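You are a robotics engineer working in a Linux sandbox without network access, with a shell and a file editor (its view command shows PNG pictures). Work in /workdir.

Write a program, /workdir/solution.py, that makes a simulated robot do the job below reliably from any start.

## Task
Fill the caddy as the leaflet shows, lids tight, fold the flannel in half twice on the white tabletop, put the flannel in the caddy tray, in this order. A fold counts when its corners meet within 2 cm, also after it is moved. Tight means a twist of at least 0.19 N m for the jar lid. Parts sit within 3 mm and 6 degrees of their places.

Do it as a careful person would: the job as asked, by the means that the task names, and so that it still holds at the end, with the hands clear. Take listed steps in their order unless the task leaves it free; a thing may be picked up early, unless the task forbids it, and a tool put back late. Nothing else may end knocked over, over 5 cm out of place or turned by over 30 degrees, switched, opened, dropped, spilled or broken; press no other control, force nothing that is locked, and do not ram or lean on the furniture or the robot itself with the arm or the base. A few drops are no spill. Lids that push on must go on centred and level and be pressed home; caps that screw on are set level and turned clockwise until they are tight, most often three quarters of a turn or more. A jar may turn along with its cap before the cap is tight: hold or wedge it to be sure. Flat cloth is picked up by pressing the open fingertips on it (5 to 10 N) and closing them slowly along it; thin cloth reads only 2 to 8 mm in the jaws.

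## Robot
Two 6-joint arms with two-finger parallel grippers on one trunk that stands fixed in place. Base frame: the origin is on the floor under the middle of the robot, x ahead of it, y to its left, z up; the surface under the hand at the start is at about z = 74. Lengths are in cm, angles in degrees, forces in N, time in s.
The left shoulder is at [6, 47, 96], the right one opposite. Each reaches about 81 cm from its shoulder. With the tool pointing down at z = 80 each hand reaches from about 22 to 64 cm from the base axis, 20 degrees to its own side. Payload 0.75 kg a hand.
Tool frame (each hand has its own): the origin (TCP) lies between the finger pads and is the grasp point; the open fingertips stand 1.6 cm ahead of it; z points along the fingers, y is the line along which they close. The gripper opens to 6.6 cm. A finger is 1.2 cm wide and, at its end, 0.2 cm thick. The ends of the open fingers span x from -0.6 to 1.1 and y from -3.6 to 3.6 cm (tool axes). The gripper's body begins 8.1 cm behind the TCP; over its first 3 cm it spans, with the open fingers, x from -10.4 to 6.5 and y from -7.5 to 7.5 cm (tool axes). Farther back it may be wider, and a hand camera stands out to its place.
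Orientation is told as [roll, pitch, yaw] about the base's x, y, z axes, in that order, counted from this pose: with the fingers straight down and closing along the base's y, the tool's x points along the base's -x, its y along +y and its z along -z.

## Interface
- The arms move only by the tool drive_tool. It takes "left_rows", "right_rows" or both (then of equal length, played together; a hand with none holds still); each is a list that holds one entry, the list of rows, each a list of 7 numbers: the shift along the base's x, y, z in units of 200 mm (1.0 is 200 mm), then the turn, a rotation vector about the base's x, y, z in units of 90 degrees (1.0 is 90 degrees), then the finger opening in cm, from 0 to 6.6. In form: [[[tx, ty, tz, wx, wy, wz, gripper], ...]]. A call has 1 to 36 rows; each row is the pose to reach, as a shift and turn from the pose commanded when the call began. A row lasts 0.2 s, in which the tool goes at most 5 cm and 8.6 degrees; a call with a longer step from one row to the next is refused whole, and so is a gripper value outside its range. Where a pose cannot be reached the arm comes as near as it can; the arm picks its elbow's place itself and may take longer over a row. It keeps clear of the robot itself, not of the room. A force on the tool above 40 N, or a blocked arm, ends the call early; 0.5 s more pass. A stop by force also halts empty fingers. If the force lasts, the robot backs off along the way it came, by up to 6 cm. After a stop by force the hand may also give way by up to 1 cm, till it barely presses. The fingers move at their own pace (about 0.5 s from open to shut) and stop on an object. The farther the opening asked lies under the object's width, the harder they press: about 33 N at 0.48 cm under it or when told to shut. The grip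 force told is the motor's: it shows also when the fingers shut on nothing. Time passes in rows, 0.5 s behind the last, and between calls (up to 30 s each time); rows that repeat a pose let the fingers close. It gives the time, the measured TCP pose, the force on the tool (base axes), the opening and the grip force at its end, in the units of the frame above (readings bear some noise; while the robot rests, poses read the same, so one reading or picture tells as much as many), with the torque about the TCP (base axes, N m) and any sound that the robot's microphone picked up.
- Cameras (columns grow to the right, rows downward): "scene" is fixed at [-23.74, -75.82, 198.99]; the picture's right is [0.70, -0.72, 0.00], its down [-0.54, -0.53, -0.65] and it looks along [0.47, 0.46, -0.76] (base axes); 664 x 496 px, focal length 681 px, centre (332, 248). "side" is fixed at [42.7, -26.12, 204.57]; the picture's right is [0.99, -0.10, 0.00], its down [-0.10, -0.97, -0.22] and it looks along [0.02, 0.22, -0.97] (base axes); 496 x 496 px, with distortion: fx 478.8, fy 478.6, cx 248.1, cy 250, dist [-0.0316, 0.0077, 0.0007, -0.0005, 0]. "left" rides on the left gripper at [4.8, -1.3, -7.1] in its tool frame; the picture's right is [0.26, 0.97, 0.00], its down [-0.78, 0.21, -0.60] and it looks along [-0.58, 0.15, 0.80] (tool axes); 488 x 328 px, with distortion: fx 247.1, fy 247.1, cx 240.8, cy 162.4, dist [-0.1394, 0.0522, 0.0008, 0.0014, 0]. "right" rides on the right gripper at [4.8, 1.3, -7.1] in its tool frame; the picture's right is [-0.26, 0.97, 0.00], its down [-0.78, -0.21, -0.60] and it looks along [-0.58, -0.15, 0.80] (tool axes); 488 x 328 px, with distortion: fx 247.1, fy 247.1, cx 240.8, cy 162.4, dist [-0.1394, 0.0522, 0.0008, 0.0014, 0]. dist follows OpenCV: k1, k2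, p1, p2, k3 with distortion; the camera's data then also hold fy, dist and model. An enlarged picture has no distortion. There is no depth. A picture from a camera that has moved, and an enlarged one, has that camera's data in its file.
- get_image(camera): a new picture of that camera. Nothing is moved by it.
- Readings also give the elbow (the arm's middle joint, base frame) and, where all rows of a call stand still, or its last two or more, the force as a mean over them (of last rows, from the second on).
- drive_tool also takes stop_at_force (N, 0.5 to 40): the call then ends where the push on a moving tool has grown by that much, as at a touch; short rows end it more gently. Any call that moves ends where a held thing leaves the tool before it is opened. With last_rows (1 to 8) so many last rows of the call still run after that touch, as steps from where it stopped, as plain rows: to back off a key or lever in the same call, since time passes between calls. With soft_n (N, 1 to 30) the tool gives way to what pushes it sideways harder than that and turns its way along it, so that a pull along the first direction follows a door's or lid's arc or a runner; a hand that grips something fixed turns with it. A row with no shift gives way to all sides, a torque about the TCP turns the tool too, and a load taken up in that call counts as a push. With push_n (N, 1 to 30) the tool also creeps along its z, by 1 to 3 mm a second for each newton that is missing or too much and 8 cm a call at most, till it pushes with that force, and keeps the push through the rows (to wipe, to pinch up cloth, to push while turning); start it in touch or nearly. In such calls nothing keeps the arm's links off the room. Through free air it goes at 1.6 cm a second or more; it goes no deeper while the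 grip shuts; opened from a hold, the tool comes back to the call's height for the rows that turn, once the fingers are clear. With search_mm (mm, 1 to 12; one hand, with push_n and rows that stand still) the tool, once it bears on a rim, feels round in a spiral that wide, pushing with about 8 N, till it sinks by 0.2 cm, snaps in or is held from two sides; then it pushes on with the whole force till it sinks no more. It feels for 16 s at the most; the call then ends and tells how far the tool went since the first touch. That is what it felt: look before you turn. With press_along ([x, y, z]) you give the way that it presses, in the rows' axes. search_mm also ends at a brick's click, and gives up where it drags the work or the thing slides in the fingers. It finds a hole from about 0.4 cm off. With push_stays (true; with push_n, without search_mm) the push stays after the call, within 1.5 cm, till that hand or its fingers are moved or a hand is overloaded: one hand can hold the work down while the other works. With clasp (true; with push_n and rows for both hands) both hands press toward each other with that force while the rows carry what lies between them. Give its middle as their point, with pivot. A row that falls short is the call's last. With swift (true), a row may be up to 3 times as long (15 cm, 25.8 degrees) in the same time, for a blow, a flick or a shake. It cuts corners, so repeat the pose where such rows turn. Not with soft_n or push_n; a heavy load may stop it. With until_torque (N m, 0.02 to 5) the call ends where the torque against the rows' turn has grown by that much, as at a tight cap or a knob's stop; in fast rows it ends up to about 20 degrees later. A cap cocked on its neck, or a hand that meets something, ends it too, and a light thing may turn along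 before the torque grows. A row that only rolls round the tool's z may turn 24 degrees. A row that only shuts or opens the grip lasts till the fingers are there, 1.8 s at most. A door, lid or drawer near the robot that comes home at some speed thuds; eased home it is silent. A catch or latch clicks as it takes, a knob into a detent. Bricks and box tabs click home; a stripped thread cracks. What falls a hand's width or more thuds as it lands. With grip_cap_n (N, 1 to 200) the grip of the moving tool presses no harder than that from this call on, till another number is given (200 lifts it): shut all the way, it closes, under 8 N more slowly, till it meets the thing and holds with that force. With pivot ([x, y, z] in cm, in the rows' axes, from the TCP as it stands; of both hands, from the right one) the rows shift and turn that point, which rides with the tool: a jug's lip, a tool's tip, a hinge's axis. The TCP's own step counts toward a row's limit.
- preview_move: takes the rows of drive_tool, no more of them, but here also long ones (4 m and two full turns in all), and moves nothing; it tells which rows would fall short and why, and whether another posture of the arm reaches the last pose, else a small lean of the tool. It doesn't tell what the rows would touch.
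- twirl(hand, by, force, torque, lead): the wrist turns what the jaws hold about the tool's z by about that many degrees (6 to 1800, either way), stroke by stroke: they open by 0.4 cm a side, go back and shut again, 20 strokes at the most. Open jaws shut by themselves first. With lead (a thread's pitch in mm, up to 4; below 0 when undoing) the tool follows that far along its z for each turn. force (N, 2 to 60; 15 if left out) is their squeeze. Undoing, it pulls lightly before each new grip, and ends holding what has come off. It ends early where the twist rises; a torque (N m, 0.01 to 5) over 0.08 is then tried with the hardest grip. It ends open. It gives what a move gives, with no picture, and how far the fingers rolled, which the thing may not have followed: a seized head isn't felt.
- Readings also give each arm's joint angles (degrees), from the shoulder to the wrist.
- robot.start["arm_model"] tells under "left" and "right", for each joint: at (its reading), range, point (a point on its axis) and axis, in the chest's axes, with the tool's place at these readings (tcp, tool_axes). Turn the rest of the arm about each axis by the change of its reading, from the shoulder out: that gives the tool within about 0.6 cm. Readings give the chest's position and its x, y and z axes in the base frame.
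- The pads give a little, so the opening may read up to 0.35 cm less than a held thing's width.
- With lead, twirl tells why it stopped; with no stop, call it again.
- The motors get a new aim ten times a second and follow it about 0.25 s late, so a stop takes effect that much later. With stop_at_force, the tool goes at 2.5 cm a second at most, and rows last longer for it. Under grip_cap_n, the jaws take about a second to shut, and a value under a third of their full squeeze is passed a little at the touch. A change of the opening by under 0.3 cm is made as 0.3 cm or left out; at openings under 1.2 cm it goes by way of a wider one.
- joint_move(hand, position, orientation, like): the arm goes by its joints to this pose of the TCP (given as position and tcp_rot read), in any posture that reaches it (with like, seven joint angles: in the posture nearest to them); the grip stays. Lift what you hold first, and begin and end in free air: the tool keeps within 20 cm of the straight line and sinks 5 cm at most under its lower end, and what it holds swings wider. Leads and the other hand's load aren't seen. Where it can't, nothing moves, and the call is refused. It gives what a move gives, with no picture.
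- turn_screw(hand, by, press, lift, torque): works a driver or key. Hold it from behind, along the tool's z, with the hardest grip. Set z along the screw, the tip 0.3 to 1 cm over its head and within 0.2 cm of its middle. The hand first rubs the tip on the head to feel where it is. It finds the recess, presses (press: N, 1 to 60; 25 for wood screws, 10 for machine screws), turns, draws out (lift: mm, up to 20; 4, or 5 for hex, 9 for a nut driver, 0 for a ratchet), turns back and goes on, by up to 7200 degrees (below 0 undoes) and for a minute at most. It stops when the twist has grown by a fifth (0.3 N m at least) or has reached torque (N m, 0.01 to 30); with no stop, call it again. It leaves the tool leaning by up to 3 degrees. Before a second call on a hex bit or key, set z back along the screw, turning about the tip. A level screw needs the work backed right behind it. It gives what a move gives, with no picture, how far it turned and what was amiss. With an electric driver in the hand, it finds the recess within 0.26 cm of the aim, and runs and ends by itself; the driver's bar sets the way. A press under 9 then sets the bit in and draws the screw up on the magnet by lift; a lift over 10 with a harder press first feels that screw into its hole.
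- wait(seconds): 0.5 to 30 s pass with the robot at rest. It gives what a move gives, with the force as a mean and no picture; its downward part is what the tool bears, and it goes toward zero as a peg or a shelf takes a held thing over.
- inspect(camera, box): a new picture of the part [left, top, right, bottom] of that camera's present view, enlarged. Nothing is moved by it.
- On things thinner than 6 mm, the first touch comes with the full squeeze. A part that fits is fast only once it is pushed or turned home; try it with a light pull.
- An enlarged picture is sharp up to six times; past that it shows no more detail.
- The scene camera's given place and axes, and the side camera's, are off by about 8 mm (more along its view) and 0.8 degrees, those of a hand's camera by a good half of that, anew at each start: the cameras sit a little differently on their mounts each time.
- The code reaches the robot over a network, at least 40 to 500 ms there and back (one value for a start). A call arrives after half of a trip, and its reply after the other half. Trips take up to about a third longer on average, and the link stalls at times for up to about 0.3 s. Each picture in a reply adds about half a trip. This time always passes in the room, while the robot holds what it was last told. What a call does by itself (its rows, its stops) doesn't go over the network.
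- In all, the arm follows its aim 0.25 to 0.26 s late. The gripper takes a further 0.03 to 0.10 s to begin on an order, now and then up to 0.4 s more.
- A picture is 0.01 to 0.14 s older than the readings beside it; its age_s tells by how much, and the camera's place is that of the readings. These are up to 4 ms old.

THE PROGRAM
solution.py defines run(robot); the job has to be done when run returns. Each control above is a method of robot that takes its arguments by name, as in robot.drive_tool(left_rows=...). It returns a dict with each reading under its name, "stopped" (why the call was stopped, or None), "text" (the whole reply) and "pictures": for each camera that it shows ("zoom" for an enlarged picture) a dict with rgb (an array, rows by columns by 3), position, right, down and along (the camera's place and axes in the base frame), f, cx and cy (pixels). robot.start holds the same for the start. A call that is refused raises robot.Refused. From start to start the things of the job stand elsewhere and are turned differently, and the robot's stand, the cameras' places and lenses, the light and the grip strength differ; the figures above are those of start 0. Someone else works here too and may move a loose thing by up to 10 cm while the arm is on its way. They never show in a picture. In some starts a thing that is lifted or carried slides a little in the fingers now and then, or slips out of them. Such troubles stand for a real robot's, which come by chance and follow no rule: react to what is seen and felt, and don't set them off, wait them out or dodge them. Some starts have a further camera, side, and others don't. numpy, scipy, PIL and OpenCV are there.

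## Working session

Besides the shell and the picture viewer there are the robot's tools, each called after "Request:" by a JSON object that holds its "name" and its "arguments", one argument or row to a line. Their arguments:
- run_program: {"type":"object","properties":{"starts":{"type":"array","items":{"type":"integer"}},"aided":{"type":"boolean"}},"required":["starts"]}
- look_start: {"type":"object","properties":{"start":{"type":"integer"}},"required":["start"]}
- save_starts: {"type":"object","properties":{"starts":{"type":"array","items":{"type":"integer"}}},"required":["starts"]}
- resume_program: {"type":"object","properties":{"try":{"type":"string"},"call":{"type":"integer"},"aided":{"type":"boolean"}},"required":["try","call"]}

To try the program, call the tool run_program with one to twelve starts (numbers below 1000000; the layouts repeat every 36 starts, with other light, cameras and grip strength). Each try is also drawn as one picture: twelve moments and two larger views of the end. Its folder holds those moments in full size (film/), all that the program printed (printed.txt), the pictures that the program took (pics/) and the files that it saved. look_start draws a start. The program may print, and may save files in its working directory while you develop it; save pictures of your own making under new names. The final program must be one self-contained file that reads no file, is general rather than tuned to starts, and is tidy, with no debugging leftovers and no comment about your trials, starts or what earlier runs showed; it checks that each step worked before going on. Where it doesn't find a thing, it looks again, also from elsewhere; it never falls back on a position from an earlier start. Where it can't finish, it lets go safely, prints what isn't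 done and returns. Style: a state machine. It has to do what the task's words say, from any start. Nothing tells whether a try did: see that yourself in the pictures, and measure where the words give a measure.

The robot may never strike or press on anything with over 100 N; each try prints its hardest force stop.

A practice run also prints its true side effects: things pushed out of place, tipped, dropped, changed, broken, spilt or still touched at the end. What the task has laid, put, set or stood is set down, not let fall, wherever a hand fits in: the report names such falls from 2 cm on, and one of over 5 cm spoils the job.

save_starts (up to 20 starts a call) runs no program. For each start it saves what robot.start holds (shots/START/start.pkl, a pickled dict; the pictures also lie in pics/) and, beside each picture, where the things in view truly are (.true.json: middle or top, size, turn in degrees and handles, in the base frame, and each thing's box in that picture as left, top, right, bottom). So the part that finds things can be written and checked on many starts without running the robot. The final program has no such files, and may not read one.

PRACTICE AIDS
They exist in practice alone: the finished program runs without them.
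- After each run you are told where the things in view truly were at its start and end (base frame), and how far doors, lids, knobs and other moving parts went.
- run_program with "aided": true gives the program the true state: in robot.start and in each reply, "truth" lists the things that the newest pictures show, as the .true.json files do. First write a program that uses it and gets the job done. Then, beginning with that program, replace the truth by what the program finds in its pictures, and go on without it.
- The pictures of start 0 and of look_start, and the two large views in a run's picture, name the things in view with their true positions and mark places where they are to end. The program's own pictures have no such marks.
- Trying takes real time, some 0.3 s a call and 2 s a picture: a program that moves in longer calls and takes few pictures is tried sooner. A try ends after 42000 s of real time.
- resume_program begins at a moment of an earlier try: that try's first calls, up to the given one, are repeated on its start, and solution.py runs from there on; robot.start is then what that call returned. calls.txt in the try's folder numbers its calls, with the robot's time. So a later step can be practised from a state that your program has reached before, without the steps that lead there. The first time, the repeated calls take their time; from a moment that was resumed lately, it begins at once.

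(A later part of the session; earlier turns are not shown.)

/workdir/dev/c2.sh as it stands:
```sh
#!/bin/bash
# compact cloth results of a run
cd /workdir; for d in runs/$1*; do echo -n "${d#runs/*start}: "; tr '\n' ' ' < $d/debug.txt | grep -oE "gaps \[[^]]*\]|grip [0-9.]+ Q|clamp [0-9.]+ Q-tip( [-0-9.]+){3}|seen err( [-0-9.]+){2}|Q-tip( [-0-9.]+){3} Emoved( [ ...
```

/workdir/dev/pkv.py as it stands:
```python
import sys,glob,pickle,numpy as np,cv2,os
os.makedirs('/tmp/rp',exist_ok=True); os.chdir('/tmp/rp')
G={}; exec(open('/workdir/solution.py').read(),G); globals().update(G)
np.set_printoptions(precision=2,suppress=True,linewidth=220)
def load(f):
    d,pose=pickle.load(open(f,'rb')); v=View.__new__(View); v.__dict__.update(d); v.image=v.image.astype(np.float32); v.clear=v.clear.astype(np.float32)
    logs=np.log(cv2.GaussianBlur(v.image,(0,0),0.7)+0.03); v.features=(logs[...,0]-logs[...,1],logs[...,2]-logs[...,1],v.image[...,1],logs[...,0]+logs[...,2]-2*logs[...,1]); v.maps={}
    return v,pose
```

```bash
cd /workdir && for r in runs/163_* runs/164_* runs/165_*; do echo == $r; ls $r | tr '\n' ' '; echo; cat $r/debug.txt | cut -c1-260; done
```

```text
== runs/163_start10036
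back.jpg calls.txt clamp.jpg debug.txt end.jpg film film.png grip.jpg hang.jpg laid.jpg log.pkl lside1.jpg lslid1.jpg pics printed.txt ramp.jpg scoop.jpg slid.jpg solution.py tray.jpg under.jpg 
FROM 162_start10036 515 0.06
VAR {}
SEEN 5 1 [ 46.6   3.  -91.4] [30.1 14.9 30.  15. ] [1.  1.  0.9 0.5] true gaps [0.3 0.5]
DOWN left [0.88 0.62 0.56 0.  ] [0.08 0.15 0.2  0.14]

F2SLID left [ 4.1 -4.2 -6. ] [-0.13  0.07  0.12]
SCOOP left 0.34 0.27
 | grip 0.27 Q 0.1 0.4 | ramp 0.27 Q 0.1 1.5SLID right [ 2.2 11.9 -8. ] [ 0.02 -0.01 -0.03]
CORNER [3.13 3.48]
SLID right [ 2.1 11.3 -7.3] [ 0.1  -0.33 -0.02]
CORNER [2.78 2.69]
SLID right [ 2.3 11.4 -7.5] [ 0.16 -0.34 -0.05]
CORNER [2.79 2.32]
 | slid moved [[0.0, 0.0], [0.0, -0.1], [0.0, 0.0], [0.0, 0.0]]SCOOP right 0.09 0.27
 | clamp 0.27 Q-tip -2.8 -1.7 2.2 d 0.1 0.0 0.2INSETS 11.65 2.1
 | back E 50.4 -2.5DOWN right [0.   0.   0.31 1.  ] [2.26 1.92 0.97 1.73]
 | seen err 0.4 -0.3 yaw 3CORNER [5.16 2.21]
CORNER [5.16 2.27]
CORNER [5.15 2.4 ]
 | laid Q-tip -0.1 -1.4 2.7 Emoved 3.5 0.1 missL 2.7 -1.0 0.4 missR 1.5 0.3 0.5 | L Q-E -5.0 0.4 3.9 Em 3.6 0.1 Rm 0.2 -0.0 -0.0 | R Q-E -0.8 0.6 0.5 Em 3.4 -0.2 Rm 4.1 -0.3 1.4 | end SPREAD 1.43 Q-E -0.8 0.6 0.5 Emoved 3.4 -0.2
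SEEN 63 2 [46.5  4.   3.7] [15.4 14.7 14.5 14.6] [1.  0.6 0.4 0.8] true spread 1.43 x [-0.6 -0.2  0.5  0.3] y [ 0.1  0.6 -0.5 -0.2]
caddy_view 0.96 109 [  46.16  -28.21 -111.27] [0.04 0.06 0.32]
DOWN right [0.56 0.   0.88 0.62] [0.26 0.24 0.27 0.07]
SLID right [-10.2 -17.   10.5] [ 0.68 -0.46  0.06]
 | slid moved [[0.0, 0.0], [0.0, 0.0], [0.0, 0.0], [0.0, 0.0]]SCOOP right 0.16 0.46
 | scoop 0.46 pushed 0.3 0.7 1.5 1.2 | hang 10.1 true 9.3 10.0 11.5 11.2unmoved 0.89 49 [ 0.01  0.1  -0.31]
TRAY [-1. -0.] (-1, 0, 0)
UNCURL -30.0
 | tray SPREAD 1.83 along 7.5 7.9 8.7 8.3 side 6.0 5.4 7.0 7.1 z 1.6
caddy_view 0.96 87 [  46.16  -28.21 -111.3 ] [0.04 0.06 0.31]
SEEN 98 2 [  50.3  -30.8 -107.9] [14.6 14.9 15.5 15.1] [1.  1.  1.  0.9] true spread 1.83 x [-0.6 -0.1  0.5  0.1] y [ 0.4  1.  -0.7 -0.7]
== runs/164_start10041
back.jpg calls.txt clamp.jpg debug.txt end.jpg film film.png grip.jpg hang.jpg laid.jpg log.pkl lside1.jpg lslid1.jpg pics printed.txt ramp.jpg scoop.jpg slid.jpg solution.py tray.jpg under.jpg 
FROM 162_start10041 578 0.07
VAR {}
SEEN 5 1 [ 46.9   0.1 -90.7] [30.4 15.  29.9 15. ] [1. 1. 1. 1.] true gaps [0.3 0.7]
DOWN left [0.94 0.88 0.44 0.  ] [0.52 0.34 0.22 0.76]

F2SLID left [ 5.1 -6.2 -8.7] [-0.14  0.12 -0.21]
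SCOOP left -0.18 0.25
 | grip 0.25 Q 0.1 0.2 | ramp 0.25 Q -0.1 0.4SLID right [ 3.   9.6 -7.7] [-0.11 -0.27 -0.16]
CORNER [3.96 4.88]
SLID right [ 1.6  8.3 -6.5] [-0.06 -0.32 -0.2 ]
CORNER [3.32 4.23]
SLID right [ 2.2  9.4 -7.8] [ 0.   -0.22 -0.1 ]
CORNER [2.99 3.03]
SLID right [ 1.8  9.4 -7. ] [ 0.01 -0.22 -0.1 ]
CORNER [2.95 2.32]
 | slid moved [[0.0, 0.0], [0.0, 0.0], [0.0, 0.0], [0.0, 0.0]]SCOOP right -0.23 0.25
 | clamp 0.25 Q-tip -2.7 -1.5 2.5 d 0.0 0.3 0.3INSETS 13.71 2.11
 | back E 51.0 -3.0DOWN right [0.   0.   0.31 1.  ] [2.53 1.37 1.1  3.57]
 | seen err -0.2 0.1 yaw 9CORNER [4.39 2.06]
 | laid Q-tip 0.1 -1.5 2.9 Emoved 0.7 0.8 missL -0.4 -0.4 0.1 missR -0.4 0.7 0.6 | L Q-E -4.5 -0.5 4.0 Em 0.8 0.9 Rm 0.1 -0.1 0.0 | R Q-E -1.0 0.9 1.2 Em 0.8 0.8 Rm 4.4 0.4 1.2 | end SPREAD 1.98 Q-E -1.0 0.8 1.2 Emoved 0.8 0.8
SEEN 60 2 [43.7  3.4 14.5] [15.4 15.1 14.6 14.2] [1.  0.8 0.9 1. ] true spread 1.98 x [-0.4 -0.3  0.3  0.4] y [ 0.5  0.6 -0.6 -0.4]
caddy_view 1.0 78 [ 46.96 -30.74  69.71] [0.04 0.08 0.38]
DOWN right [0.69 0.   0.88 0.62] [0.79 1.86 2.42 0.52]
SLID right [ -5.  -11.8   6.3] [ 0.11  0.01 -0.03]
 | slid moved [[0.0, 0.0], [0.0, 0.0], [0.0, 0.0], [0.0, 0.0]]SCOOP right -0.26 0.34
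 | scoop 0.34 pushed -2.1 -2.0 -0.4 -0.2 | hang 10.0 true 7.5 9.9 10.1 10.5unmoved 1.0 13 [ 0.19  0.06 -0.21]
TRAY [1. 0.] (-1, 0, 0)
UNCURL -30.0
 | tray SPREAD 3.05 along 5.2 7.5 7.1 7.0 side 8.5 6.4 7.5 7.2 z 1.3
caddy_view 0.99 71 [ 46.91 -30.75  69.69] [0.04 0.1  0.39]
SEEN 94 2 [  42.3  -29.1 -116.9] [15.1 15.8 15.5 14.2] [1.  0.9 0.9 0.9] true spread 3.05 x [-1.3  0.6  0.4  0.3] y [-1.3  1.1 -0.   0.2]
== runs/165_start10044
calls.txt debug.txt film film.png hang.jpg lay01.jpg lay04.jpg lay07.jpg lay10.jpg lay13.jpg lay17.jpg lay21.jpg log.pkl pics printed.txt scoop.jpg slid.jpg solution.py tray.jpg 
FROM 162_start10044 518 0.04
VAR {}
SEEN 3 2 [44.4  3.4  9.7] [15.3 14.6 14.7 14.8] [1.  0.8 0.8 1. ] true spread 1.18 x [ 0.2  0.4 -0.1 -0.5] y [ 0.2  0.5 -0.4 -0.3]
caddy_view 0.92 108 [ 44.31 -29.31 -68.47] [0.05 0.07 0.4 ]
DOWN right [0.62 0.   0.88 0.69] [0.18 0.11 0.01 0.36]
SLID right [ -4.  -10.3   3.9] [ 0.05 -0.02 -0.04]
 | slid moved [[0.0, 0.0], [0.0, 0.0], [0.0, 0.0], [0.0, 0.0]]SCOOP right 0.25 0.33
 | scoop 0.33 pushed -0.5 -0.2 -0.8 -1.2 | hang 10.4 true 9.2 10.0 10.2 10.0unmoved 0.88 38 [ 0.18  0.16 -0.25]
TRAY [-1.  0.] (-1, 0, 0)
UNCURL -30.0
LAY 1 [17.6  15.99 15.44 13.9 ] [ 8.3   8.85  9.71 10.07] [4.8 4.  4.2 4.5]
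LAY 4 [15.5  14.31 13.48 12.  ] [7.37 7.65 8.4  8.89] [2.4 1.7 2.  2.4]
LAY 7 [12.65 12.29 10.12  7.32] [8.07 7.6  7.93 8.22] [1.5 0.8 3.1 0.9]
LAY 10 [11.97 12.06  8.66  6.01] [7.59 7.09 6.71 7.71] [2.3 1.6 0.9 0.9]
LAY 13 [11.06 11.6   8.55  6.5 ] [7.44 6.9  6.99 8.12] [3.4 2.9 0.9 0.9]
LAY 17 [8.87 9.27 7.44 5.77] [6.47 5.99 6.55 8.04] [1.  0.9 0.9 0.9]
LAY 21 [7.14 7.45 6.03 4.72] [6.22 5.7  6.86 8.27] [1.4 0.9 0.9 0.9]
 | tray SPREAD 3.72 along 7.2 7.5 6.0 4.8 side 6.1 5.7 6.9 8.3 z 1.3
caddy_view 0.9 82 [ 44.28 -29.32 -68.54] [0.05 0.07 0.4 ]
SEEN 52 2 [ 48.6 -27.4 -73.5] [14.6 15.2 16.3 14.6] [1.  0.9 0.9 1. ] true spread 3.72 x [ 0.8 -1.4  1.  -0.3] y [ 0.7 -1.7  1.1 -0.1]
```

```bash
cd /workdir && cat dev/pm.sh; dev/pm.sh 330 4 165_start10044/hang.jpg 165_start10044/lay01.jpg 165_start10044/lay04.jpg 165_start10044/lay07.jpg 165_start10044/lay10.jpg 165_start10044/lay13.jpg 165_start10044/lay17.jpg 165_start10044/lay21.jpg 165_start10044/tray.jpg
```

```text
#!/bin/bash
# usage: pm.sh height cols file...   (files relative to runs/)
cd /workdir; h=$1; c=$2; shift 2; python3 - <<P
import glob,cv2,numpy as np
ims=[]
for n in "$*".split():
    for f in sorted(glob.glob('runs/'+n)):
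        im=cv2.imread(f); H=$h; W=H*7//5; s=min(H/im.shape[0],W/im.shape[1]); im=cv2.resize(im,None,fx=s,fy=s,interpolation=cv2.INTER_AREA); o=np.zeros((H,W,3),np.uint8); o[:im.shape[0],:im.shape[1]]=im[:H,:W]
        cv2.putText(o,f.split('start')[1].replace('pics/','')[:-4],(3,14),0,.5,(0,200,255),1); ims.append(o)
while len(ims)%$c: ims.append(ims[0]*0)
cv2.imwrite('view/m.png',np.vstack([np.hstack(ims[i:i+$c]) for i in range(0,len(ims),$c)]))
P
```

View /workdir/view/m.png

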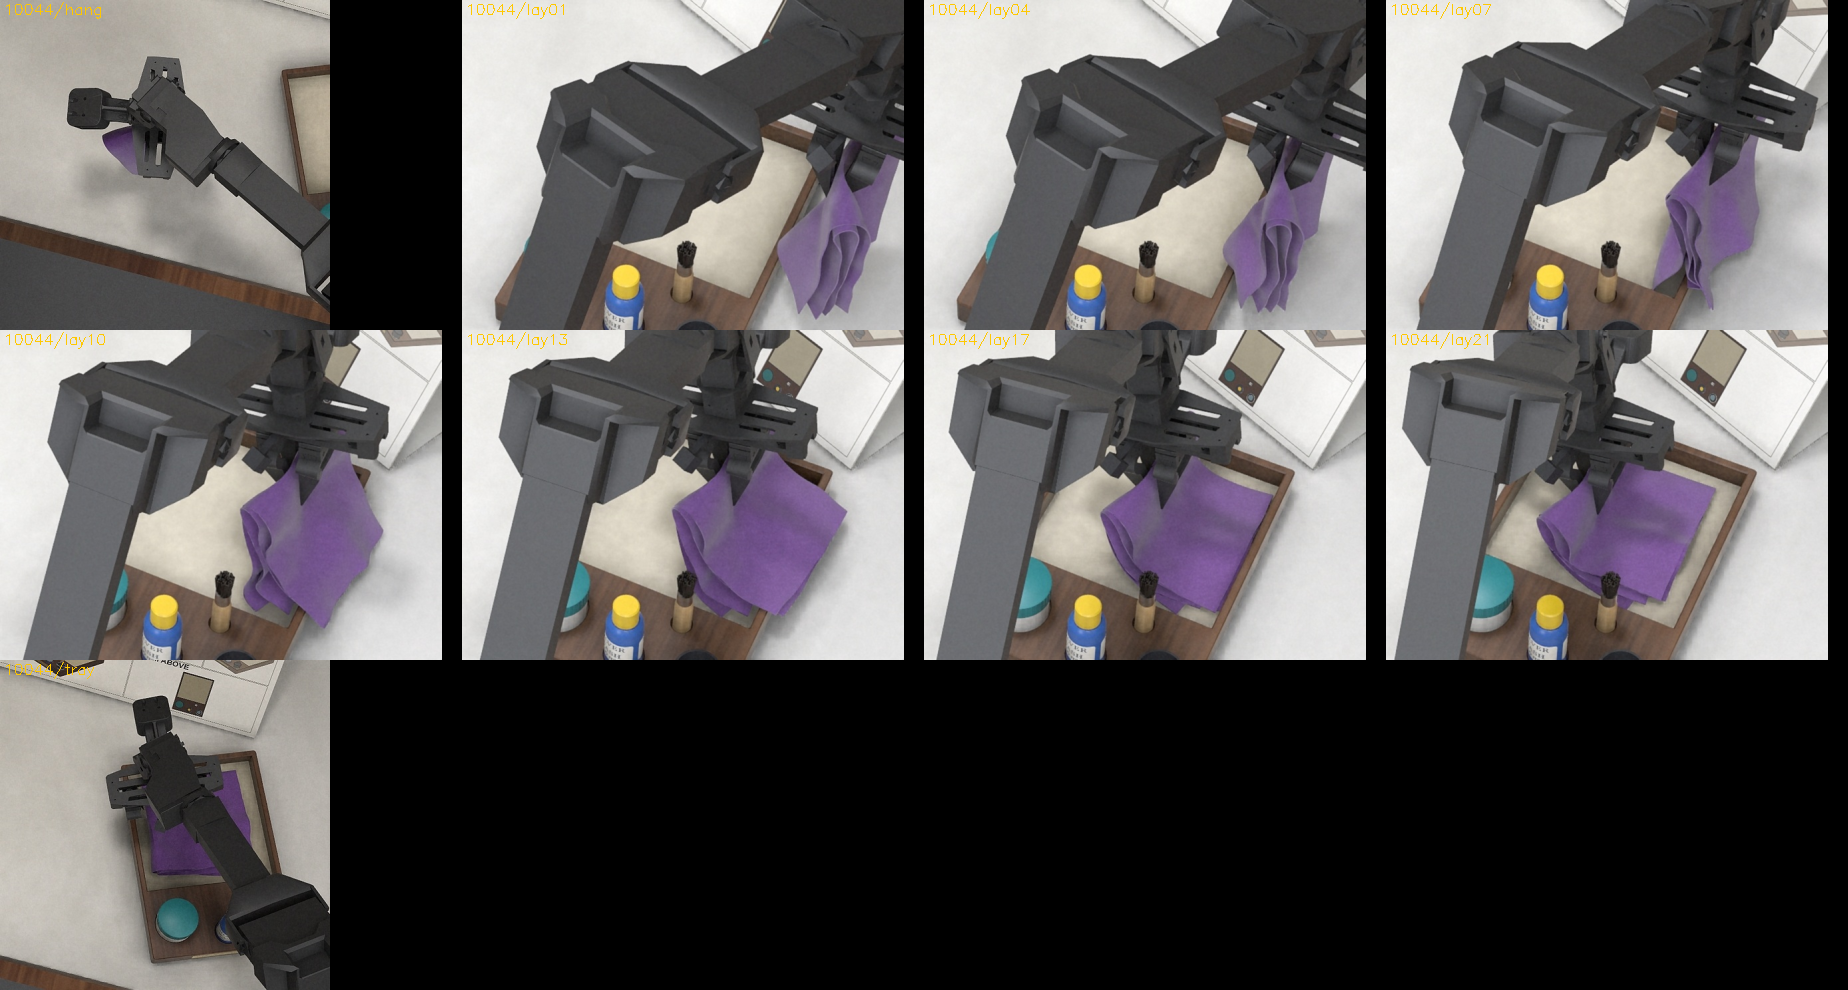

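```bash
cd /workdir && dev/pm.sh 340 4 163_start10036/{back,laid,end,tray}.jpg 164_start10041/{back,laid,end,scoop}.jpg; grep -n "def spy_fold" -A42 dev/dbg*.py | cut -c1-260 | head -90
```

```text
grep: dev/dbg*.py: No such file or directory
```

View /workdir/view/m.png

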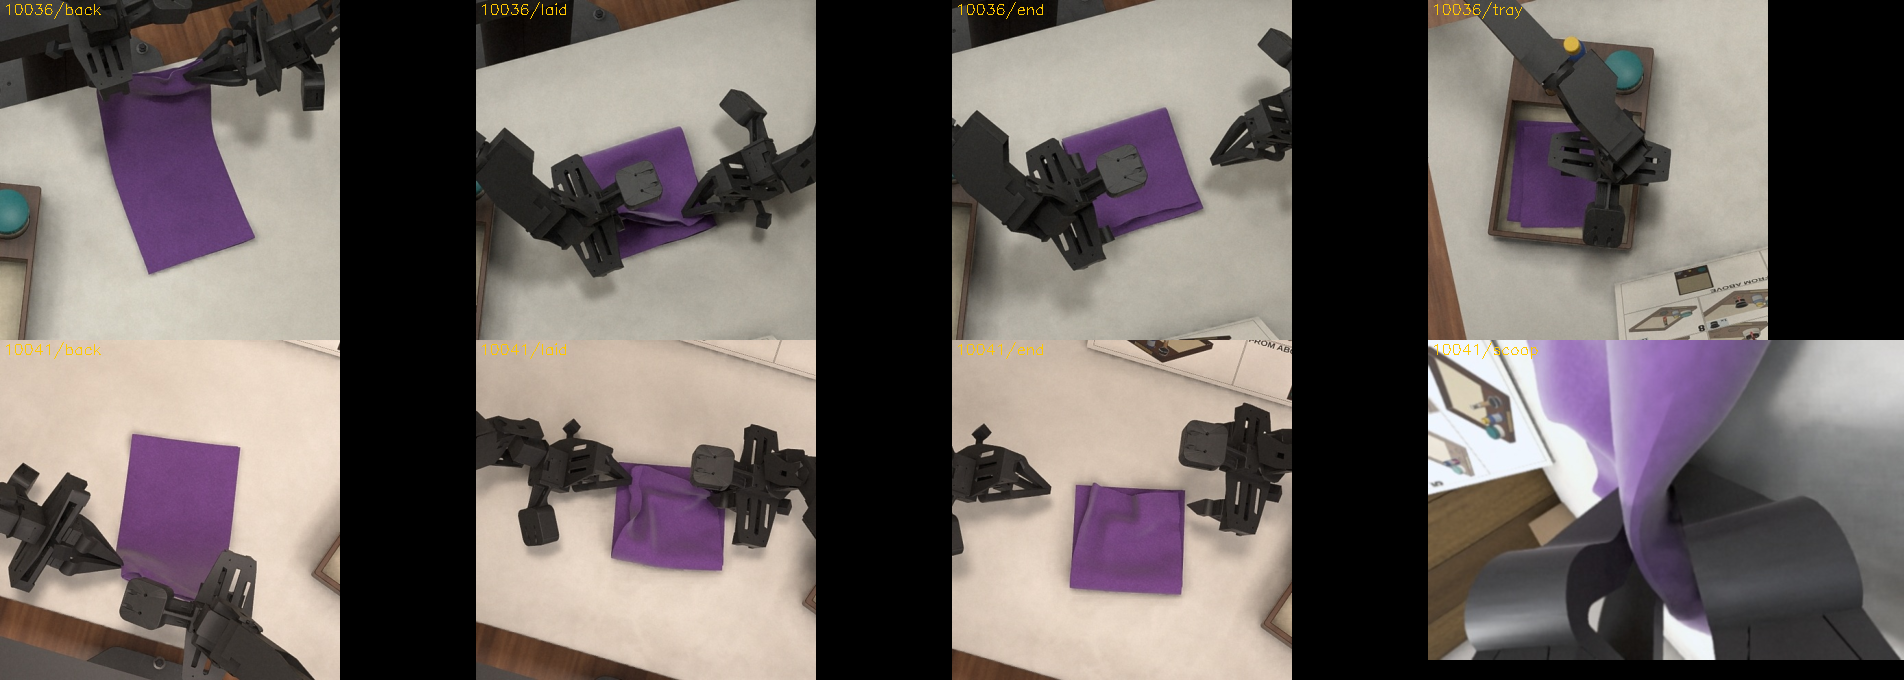

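```bash
cd /workdir && for r in 161 162; do dev/c2.sh $r; done | sed -E 's/gaps \[[^]]*\]\|//g; s/grip [0-9.]+ Q\|//g; s/TRAY[^|]*\|//; s/scoop [0-9.]+\|//' | cut -c1-230; grep -rn "def spy_fold" dev/*.py
```

```text
10021: clamp 0.24 Q-tip -2.5 -2.0 2.1|seen err -0.1 -0.0|Q-tip 0.3 -1.9 2.6 Emoved 1.4 0.9|end 1.49 Q-E -0.4 0.9 0.4|AGAIN|true 9.7 10.3 10.9 10.9|tray 1.42|
10022: clamp 0.24 Q-tip -2.0 -2.6 2.3|seen err -0.8 0.2|Q-tip 1.1 -2.5 2.9 Emoved 0.7 0.5|end 1.14 Q-E 0.2 0.4 0.4|true 9.3 10.2 10.3 10.3|tray 1.73|
10023: TROUBLE 211|TROUBLE 363|clamp 0.26 Q-tip -2.4 -2.2 2.1|seen err -0.1 0.1|Q-tip 0.3 -2.0 2.6 Emoved 0.9 1.0|end 1.62 Q-E -0.5 0.4 0.9|true 8.5 9.5 10.1 10.3|tray 1.10|
10024: clamp 0.26 Q-tip -3.1 -1.8 2.5|seen err 0.3 0.2|Q-tip -0.2 -1.9 2.9 Emoved 0.8 0.9|end 1.09 Q-E -0.5 0.3 0.5|true 7.8 9.4 9.9 10.3|tray 1.35|
10025: TROUBLE 77|clamp 0.22 Q-tip -1.9 -0.1 2.1|seen err -0.6 -0.5|Q-tip 1.0 -0.4 2.8 Emoved 0.9 0.7|end 2.55 Q-E 0.4 2.2 0.5|true 9.1 9.9 9.9 9.9|tray 2.40|
10026: TROUBLE 174|clamp 0.27 Q-tip -2.6 -1.9 2.3|seen err -0.1 -0.1|Q-tip 0.1 -1.9 2.9 Emoved 1.1 0.7|end 0.94 Q-E -0.2 0.5 0.5|true 9.0 9.7 10.3 10.4|tray 1.00|
10027: TROUBLE 102|clamp 0.25 Q-tip -2.7 -2.4 2.1|seen err 0.3 0.7|Q-tip -0.0 -2.4 2.6 Emoved 1.2 0.9|end 1.55 Q-E -0.3 1.2 0.4|true 9.0 9.7 10.5 10.5|tray 1.90|
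10028: TROUBLE 350|TROUBLE 421|TROUBLE 428|TROUBLE 435|
10029: clamp 0.24 Q-tip -2.4 -1.2 2.2|seen err 0.0 -0.5|Q-tip 0.1 -1.2 2.7 Emoved 1.1 0.8|end 1.22 Q-E -0.2 0.9 0.5|true 9.2 9.9 10.6 10.5|tray 1.82|
10030: clamp 0.25 Q-tip -2.7 -1.3 2.6|seen err -0.4 -0.2|Q-tip 0.3 -1.4 3.1 Emoved 1.0 0.6|end 1.19 Q-E -0.6 0.6 0.4|AGAIN|true 8.7 9.6 10.5 10.5|tray 0.95|
10031: clamp 0.24 Q-tip -2.1 -1.6 2.0|seen err -0.5 -0.0|Q-tip 0.9 -1.9 2.5 Emoved 0.8 0.9|end 1.68 Q-E -0.4 1.1 0.5|true 8.6 9.3 10.2 10.4|tray 1.46|
10032: clamp 0.22 Q-tip -1.7 -4.1 0.9|TROUBLE 538|TROUBLE 557|TROUBLE 564|TROUBLE 589|
10033: TROUBLE 419|TROUBLE 426|TROUBLE 433|TROUBLE 440|TROUBLE 447|TROUBLE 454|
10034: clamp 0.23 Q-tip -2.8 -1.5 2.2|seen err 0.2 0.7|Q-tip 0.2 -2.2 2.6 Emoved 1.0 0.8|end 1.35 Q-E 0.3 1.0 0.5|true 9.1 9.9 10.1 10.1|tray 1.08|
10035: TROUBLE 256|TROUBLE 326|clamp 0.26 Q-tip -3.0 -1.1 2.6|seen err 0.7 -0.0|Q-tip -0.6 -1.1 2.7 Emoved 1.0 0.8|end 1.32 Q-E 0.0 1.0 0.5|true 8.8 9.3 9.9 9.9|tray 1.31|
10036: TROUBLE 533|TROUBLE 566|clamp 0.27 Q-tip -2.9 -1.1 2.4|seen err 0.4 -0.2|Q-tip -0.1 -1.0 2.7 Emoved 1.0 0.8|end 1.97 Q-E -0.9 0.9 1.0|true 7.6 10.1 10.1 10.4|tray 3.27|
10037: clamp 0.22 Q-tip -3.5 -1.6 2.2|seen err 0.6 1.0|Q-tip -0.4 -2.2 2.8 Emoved 1.1 1.5|end 0.95 Q-E -0.6 0.3 0.2|true 8.0 9.8 10.1 10.5|tray 1.79|
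10038: TROUBLE 57|clamp 0.24 Q-tip -3.6 -1.5 2.9|seen err 0.4 0.4|Q-tip -0.2 -1.4 3.6 Emoved 0.5 0.3|end 1.63 Q-E 0.6 1.2 0.4|true 9.7 10.4 10.6 10.4|tray 1.77|
10039: TROUBLE 244|TROUBLE 274|TROUBLE 304|TROUBLE 334|TROUBLE 364|TROUBLE 394|
10040: TROUBLE 98|TROUBLE 178|TROUBLE 258|TROUBLE 337|TROUBLE 402|TROUBLE 482|
10041: TROUBLE 416|clamp 0.22 Q-tip -2.6 -0.9 2.4|seen err -0.2 -0.1|Q-tip 0.2 -1.2 2.9 Emoved 1.3 1.6|end 3.20 Q-E -2.1 -0.5 1.2|true 6.3 7.9 9.9 10.5|tray 1.84|
10042: clamp 0.26 Q-tip -2.6 -1.2 2.3|seen err 0.3 -0.4|Q-tip -0.2 -1.6 2.3 Emoved 1.0 0.9|end 1.41 Q-E -0.2 0.8 0.4|AGAIN|true 9.1 10.1 11.0 10.8|tray 1.35|
10043: clamp 0.27 Q-tip -2.9 -1.2 2.1|seen err 0.4 0.2|Q-tip -0.1 -1.2 2.7 Emoved 0.9 0.6|end 1.61 Q-E -0.2 1.1 0.4|true 8.8 9.7 10.5 10.5|tray 1.51|
10044: clamp 0.24 Q-tip -2.6 -0.9 2.3|seen err 0.3 -0.3|Q-tip 0.2 -1.3 2.7 Emoved 0.9 0.7|end 1.18 Q-E 0.5 0.8 0.4|true 9.0 9.8 10.0 9.8|tray 2.68|
dev/show.py:37:def spy_fold(me,label,what=None):
```

```bash
cd /workdir && cat dev/tq33.py; python3 dev/tq33.py 161 162 | cut -c1-200; sed -n 37,100p dev/show.py | cut -c1-330; cat dev/tq34.py dev/tq35.py | cut -c1-250 | head -50
```

```text
import glob,re,sys,numpy as np
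np.set_printoptions(precision=1,suppress=True,linewidth=200,sign=' ')
for f in sorted(sum((glob.glob('/workdir/runs/%s_*/debug.txt'%r) for r in sys.argv[1:]),[])):
    t=open(f).read()
    g=lambda p:(re.findall(p,t) or [None])[-1]
    tr=g(r'tray SPREAD (\S+) along (.*?) side (.*?) z (\S+)')
    if not tr: continue
    v=lambda s:np.array(s.split(),float)
    sc=g(r'scoop (\S+) pushed ([-0-9. ]+)'); h=g(r'hang \S+ true ([-0-9. ]+)'); e=re.findall(r'SEEN \d+ 2 .*true spread (\S+)',t); fo=g(r'SLID right \[([^\]]*)\]'); o=g(r'TRAY \[([^\]]*)\] \(([^)]*)\)')
    rel=lambda a:a-np.median(a)
    print(f.split('/')[-2].replace('start',''),e[0],'>',tr[0],'>',e[-1],'w',sc[0],'A'*t[t.rfind('scoop'):].count('AGAIN'),'F',v(fo)[2],'sc',rel(v(sc[1])),'hang',rel(v(h)),'al',rel(v(tr[1])),'si',rel(v(tr[2])),'at %.1f %.1f'%(np.median(v(tr[1])),np.median(v(tr[2]))),o[1].replace(' ',''))
161_10021 1.49 > 1.42 > 1.42 w 0.48 A F 9.9 sc [-0.2  0.   0.2  0. ] hang [-0.9 -0.3  0.3  0.3] al [ 0.   0.   0.  -0.5] si [-0.4 -0.8  0.6  0.4] at 7.8 6.6 -1,0,0
161_10022 1.14 > 1.73 > 1.52 w 0.37  F 5.5 sc [-0.2  0.4  0.   0. ] hang [-0.9 -0.1  0.1  0.1] al [-0.   0.5  0.  -0.8] si [ 0.  -0.3 -0.   0.9] at 6.2 6.0 -1,0,0
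161_10023 1.62 > 1.10 > 1.10 w 0.39  F 5.4 sc [-0.5 -0.   0.1  0.2] hang [-1.3 -0.3  0.3  0.5] al [-0.3  0.3  0.2 -0.1] si [ 0.  -0.9  0.   0. ] at 6.4 7.8 -1,0,0
161_10024 1.09 > 1.35 > 1.35 w 0.42  F 5.2 sc [-0.9 -0.1  0.2  0.2] hang [-1.9 -0.2  0.2  0.7] al [-1.  0.  0. -0.] si [-0.1 -0.7  0.4  0.1] at 6.5 7.4 -1,0,0
161_10025 2.55 > 2.40 > 2.40 w 0.33  F 7.5 sc [ 0.2  0.6 -0.2 -0.5] hang [-0.8  0.   0.   0. ] al [ 0.3  0.8 -0.4 -0.7] si [-0.7 -1.1  1.   0.7] at 6.2 7.5 -1,0,0
161_10026 0.94 > 1.00 > 1.00 w 0.42  F 7.8 sc [-0.2  0.2  0.1 -0.1] hang [-1.  -0.3  0.3  0.4] al [-0.1  0.1  0.2 -0.2] si [-0.3 -0.5  0.3  0.3] at 7.2 6.6 -1,0,0
161_10027 1.55 > 1.90 > 1.90 w 0.39  F 6.5 sc [-0.2 -0.   0.   0. ] hang [-1.1 -0.4  0.4  0.4] al [-0.1  0.2  0.1 -0.4] si [-0.6 -1.   0.6  0.8] at 7.3 7.2 -1,0,0
161_10029 1.22 > 1.82 > 1.82 w 0.36  F 6.6 sc [-0.1  0.2  0.1 -0.1] hang [-1.  -0.3  0.4  0.3] al [-0.1  0.1  0.1 -0.8] si [-0.5 -0.8  0.5  0.9] at 7.1 7.5 -1,0,0
161_10030 1.19 > 0.95 > 0.95 w 0.50 A F 4.5 sc [-0.5 -0.1  0.3  0.1] hang [-1.4 -0.5  0.4  0.4] al [-0.1  0.1  0.3 -0.2] si [-0.2 -0.6  0.2  0.3] at 7.2 6.6 -1,0,0
161_10031 1.68 > 1.46 > 1.46 w 0.41  F 5.6 sc [-0.3  0.   0.   0.1] hang [-1.2 -0.4  0.4  0.7] al [-0.2 -0.   0.2  0. ] si [-0.2 -1.   0.5  0.2] at 7.2 7.0 -1,0,0
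162_10034 1.35 > 1.08 > 1.08 w 0.34  F 8.0 sc [ 0.2  0.5 -0.2 -0.3] hang [-0.9 -0.1  0.1  0.1] al [ 0.2  0.1 -0.1 -0.6] si [-0.1 -0.4  0.1  0.1] at 6.4 7.3 -1,0,0
162_10035 1.32 > 1.31 > 1.31 w 0.38  F 4.4 sc [-0.1  0.2  0.1 -0.1] hang [-0.8 -0.3  0.3  0.3] al [-0.1  0.2  0.1 -0.2] si [-0.5 -0.8  0.5  0.5] at 6.9 7.0 -1,0,0
162_10036 1.97 > 3.27 > 3.25 w 0.42  F 7.5 sc [-0.9 -0.8  0.8  0.8] hang [-2.5  0.   0.   0.3] al [-1.6  0.6  0.   0. ] si [ 0.8 -1.7 -0.2  0.2] at 7.5 5.4 -1,0,0
162_10037 0.95 > 1.79 > 1.79 w 0.42  F 5.6 sc [-0.9 -0.3  0.4  0.5] hang [-1.9 -0.1  0.2  0.6] al [-0.7  0.6 -0.1  0.1] si [ 0.  -1.2  0.1  0. ] at 6.3 7.7 -1,0,0
162_10038 1.63 > 1.77 > 1.77 w 0.36  F 6.2 sc [ 0.3  0.5 -0.3 -0.5] hang [-0.7  0.   0.2  0. ] al [ 0.2  0.7 -0.2 -0.7] si [-0.2 -0.8  0.2  0.1] at 6.7 8.6 -1,0,0
162_10041 3.20 > 1.84 > 1.89 w 0.40  F 6.9 sc [-2.  -0.7  0.7  0.9] hang [-2.6 -1.   1.   1.6] al [-1.1 -0.4  0.4  0.6] si [-0.1 -0.3  0.5  0.1] at 5.2 7.5 -1,0,0
162_10042 1.41 > 1.35 > 1.35 w 0.50 A F 7.6 sc [-0.4  0.   0.   0. ] hang [-1.3 -0.3  0.6  0.4] al [-0.1  0.3  0.1 -0.3] si [-0.2 -0.8  0.5  0.2] at 7.5 7.5 -1,0,0
162_10043 1.61 > 1.51 > 1.51 w 0.46  F 4.6 sc [-0.3  0.2  0.   0. ] hang [-1.3 -0.4  0.4  0.4] al [-0.4  0.2  0.3 -0.2] si [-0.2 -1.   0.1  0.4] at 7.0 7.2 -1,0,0
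162_10044 1.18 > 2.68 > 2.68 w 0.35  F 4.6 sc [ 0.2  0.4 -0.2 -0.5] hang [-0.8  0.   0.2  0. ] al [ 0.3  0.4 -0.3 -1.8] si [-0.2 -0.5  0.2  1. ] at 6.6 7.0 -1,0,0
def spy_fold(me,label,what=None):
    robot=me.rig.robot; L,R=me.rig.arms
    if 'flannel' not in getattr(robot,'truth',{}): return
    if isinstance(what,Arm): zoom(me,label,what.side)
    elif label in('back','laid','end','hang','tray'): zoom(me,label,at=R.tip*[1,1,0]+[{'back':10}.get(label,-5),6*(label!='tray'),75],r=17)
    elif label in('L','R','mid'): me.eyes.look('right')
    C=np.array(robot.truth['flannel']['own_corners']); f=lambda v:' '.join('%.1f'%x for x in v)
    if label=='begin':
        i=np.argsort(C[:,0]); me._o=[*sorted(i[:2],key=lambda k:-C[k,2]),*sorted(i[2:],key=lambda k:-C[k,2])]; me._T=C[me._o]; _dbg.write('\nF2'); return
    C=C[me._o]; Q,E=C[:2].mean(0),C[2:].mean(0)
    if label in('grip','ramp'): s='%.2f Q %s'%(L.width,f((Q-me._T[:2].mean(0))[:2]))
    elif label=='clamp': s='%.2f Q-tip %s d %s'%(R.width,f(Q-R.tip),f(C[0]-C[1]))
    elif label=='back': s='E %s'%f(E[:2])
    elif label=='seen': s='err %s yaw %.0f'%(f((what.corners[3]-E)[:2]),math.degrees(heading(-what.inward(LEFT)))); me._E=E
    elif label in('laid','mid'): s='Q-tip %s Emoved %s missL %s missR %s'%(f(Q-R.tip),f((E-me._E)[:2]),*(f(a.tip-carry(what[a],TIP)) for a in (L,R))); me._R=R.tip
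    elif label in 'LR': s='Q-E %s Em %s Rm %s'%(f(Q-E),f((E-me._E)[:2]),f(R.tip-me._R))
    else: s='SPREAD %.2f Q-E %s Emoved %s'%(length(C[:,None]-C).max(),f(Q-E),f((E-me._E)[:2]))
    _dbg.write(' | %s %s'%(label,s)+'\n'*(label=='end')); _dbg.flush()
def spy_stow(me,label,what):
    robot=me.rig.robot; R=me.rig.right
    if 'flannel' not in getattr(robot,'truth',{}): return
    zoom(me,label,'right') if label=='scoop' else zoom(me,label,at=R.tip*[1,1,0]+[0,0,78],r=18)
    C=np.array(robot.truth['flannel']['own_corners']); f=lambda v:' '.join('%.1f'%x for x in v)
    if label=='scoop': me._u=np.argsort(-C[:,2])
    C=C[me._u]
    if label=='scoop': s='%.2f pushed %s'%(R.width,f((C-what.spot(FAR,0))@what.inward(NEAR)))
    elif label=='hang': s='%.1f true %s'%(what,f(R.tip[2]-C[:,2]))
    else: c=robot.truth['caddy']; P=table_pose(*c['centre'][:2],c['yaw']); D=C-carry(P,[*TRAY_MIDDLE,0]); s='SPREAD %.2f along %s side %s z %.1f'%(length(C[:,None]-C).max(),f(-D@what),f(D@np.cross(UP,what)),C[:,2].max()-74)
    _dbg.write(' | %s %s'%(label,s)+'\n'*(label=='tray')); _dbg.flush()
def spy_slide(me,arm):
    robot=me.rig.robot
    if arm.side=='left':
        me.nl=getattr(me,'nl',0)+1; jpg('lslid%d'%me.nl,me.eyes.look('right',arm.tip-2*UP,6)); jpg('lside%d'%me.nl,me.eyes.look('left')); return
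    if 'flannel' not in getattr(robot,'truth',{}): return
    C0=np.array(robot.truth['flannel']['own_corners']); zoom(me,'slid' if me.rig.left.grip>1 else 'under',arm.side); C=np.array(robot.truth['flannel']['own_corners'])
    _dbg.write(' | slid moved %s'%(C-C0)[np.argsort(-C[:,2]),:2].round(1).tolist())
def spy_strip(me,arm):
    jpg('strip',me.eyes.look(arm.side)); T=getattr(me.rig.robot,'truth',{})
    dbg('STRIP',arm.force,arm.place,T.get('flannel',{}).get('own_corners'))
import sys,re; sys.path.insert(0,'/workdir/dev')
from tq19 import *
np.set_printoptions(precision=1,suppress=True,linewidth=200)
ims=[]; D=[]
for d in sorted(sum((glob.glob('/workdir/runs/%s_*'%r) for r in sys.argv[1:]),[])):
    run=os.path.basename(d); t=open(d+'/debug.txt').read()
    if 'end SPREAD' not in t: continue
    n1=int(re.findall(r'SEEN (\d+) 2',t)[0]); n0=int(re.findall(r'SEEN (\d+) 1',t[:t.index('clamp')])[-1]); r,J=job_for(run); L,R=J.rig.arms
    P=[n for n,name,kw,_ in r.log if name=='get_image' and kw['camera']=='right' and n0<n<n1]
    def C(n): return np.array([x for x in r.log[n][3]['truth'] if x['name']=='flannel'][0]['own_corners'])
    o=np.argsort(C(n0)[:,0]); e=dict(run=run)
    for k,n in zip(('seen','L','R'),P[-3:]):
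        at(r,J,n); v=J.eyes.look('right'); e[k]=dict(v=vars(v),tip=R.tip,pose=R.pose,ltip=L.tip,C=C(n)[o])
        if k=='L':
            im=(np.clip(v.image,0,1)**.8*255*(.6+.4*v.clear[...,None])).astype(np.uint8)[:,:,::-1].copy()
            for c,col in zip(C(n)[o],[(0,255,0)]*2+[(0,0,255)]*2): cv2.circle(im,tuple(v.project(c).astype(int)),4,col,-1)
            cv2.putText(im,run[-5:],(10,20),0,.6,(0,0,255),2); ims.append(cv2.resize(im,None,fx=.8,fy=.8))
    D.append(e)
ims=ims[-12:]
while len(ims)%4: ims.append(ims[0]*0)
cv2.imwrite('/workdir/view/m.png',np.vstack([np.hstack(ims[k:k+4]) for k in range(0,len(ims),4)]))
pickle.dump(D,open('/tmp/laid.pk','wb'))
import sys,re; sys.path.insert(0,'/workdir/dev')
from pkv import *
globals().update(G)
def V(d): v=View.__new__(View); v.__dict__.update(d); v.maps={}; return v
def corner(v,tip,z,axes,near,w):
    mask=cv2.morphologyEx((v.material('purple')>.5).astype(np.uint8),cv2.MORPH_OPEN,np.ones((3,3),np.uint8))
    P=(v.on_level(np.argwhere(mask)[:,::-1],z)-tip)@np.array(axes).T; P=P[length(P-near)<4.5]; return P[(P@w).argmax()]
old={}
for d in pickle.load(open('/tmp/corner.pk','rb')):
    along=rot_z(-math.atan(0.1))@unit(at_height(d['pose'][:3,2],0)); old[d['run']]=corner(V(d['v']),d['tip'],TABLE_Z+2.3,[-along,np.cross(along,UP)],2.5,(1,.35))
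R=[]
for d in pickle.load(open('/tmp/laid.pk','rb')):
    t=open('/workdir/runs/%s/debug.txt'%d['run']).read(); m=re.findall(r'CORNER \[([^\]]*)\]',t)
    g=np.array(m[-1].split(),float) if m else old[d['run']]
    if g[1]>2.8 and m: g[1]-=1.15
    e=d['L']; along=unit(at_height(e['pose'][:3,1],0)); along*=np.sign(along[0]); A=np.array([along,np.cross(along,UP)])
    c=corner(V(e['v']),e['tip'],TABLE_Z+.2,A,(4,1.5),(1,.6)); c2=corner(V(e['v']),e['tip'],e['tip'][2]-1.0,A,(4,1.5),(1,.6)); tr=A@(e['C'][2:].mean(0)-e['tip'])
    C=d['R']['C']; qe=A@(C[:2].mean(0)-C[2:].mean(0))
    print(d['run'][-5:],'grip',g,'E',c,'true',tr,'z %.1f'%(e['tip'][2]-74),'QE',qe,'Em',A@(C[2:]-e['C'][2:]).mean(0)); R.append([*g,*c,*c2,e['tip'][2]-74,*qe])
R=np.array(R); print(R.mean(0),R.std(0))
for y,cols in ((7,[2]),(7,[4]),(7,[0,2]),(7,[0,2,6]),(7,[0,1,2,3,6]),(8,[1]),(8,[3]),(8,[1,3]),(8,[1,5]),(8,[1,3,6])):
    A=np.column_stack([R[:,cols],np.ones(len(R))]); w=np.linalg.lstsq(A,R[:,y],rcond=None)[0]; print(y,cols,w,(A@w-R[:,y]).std().round(2))
```

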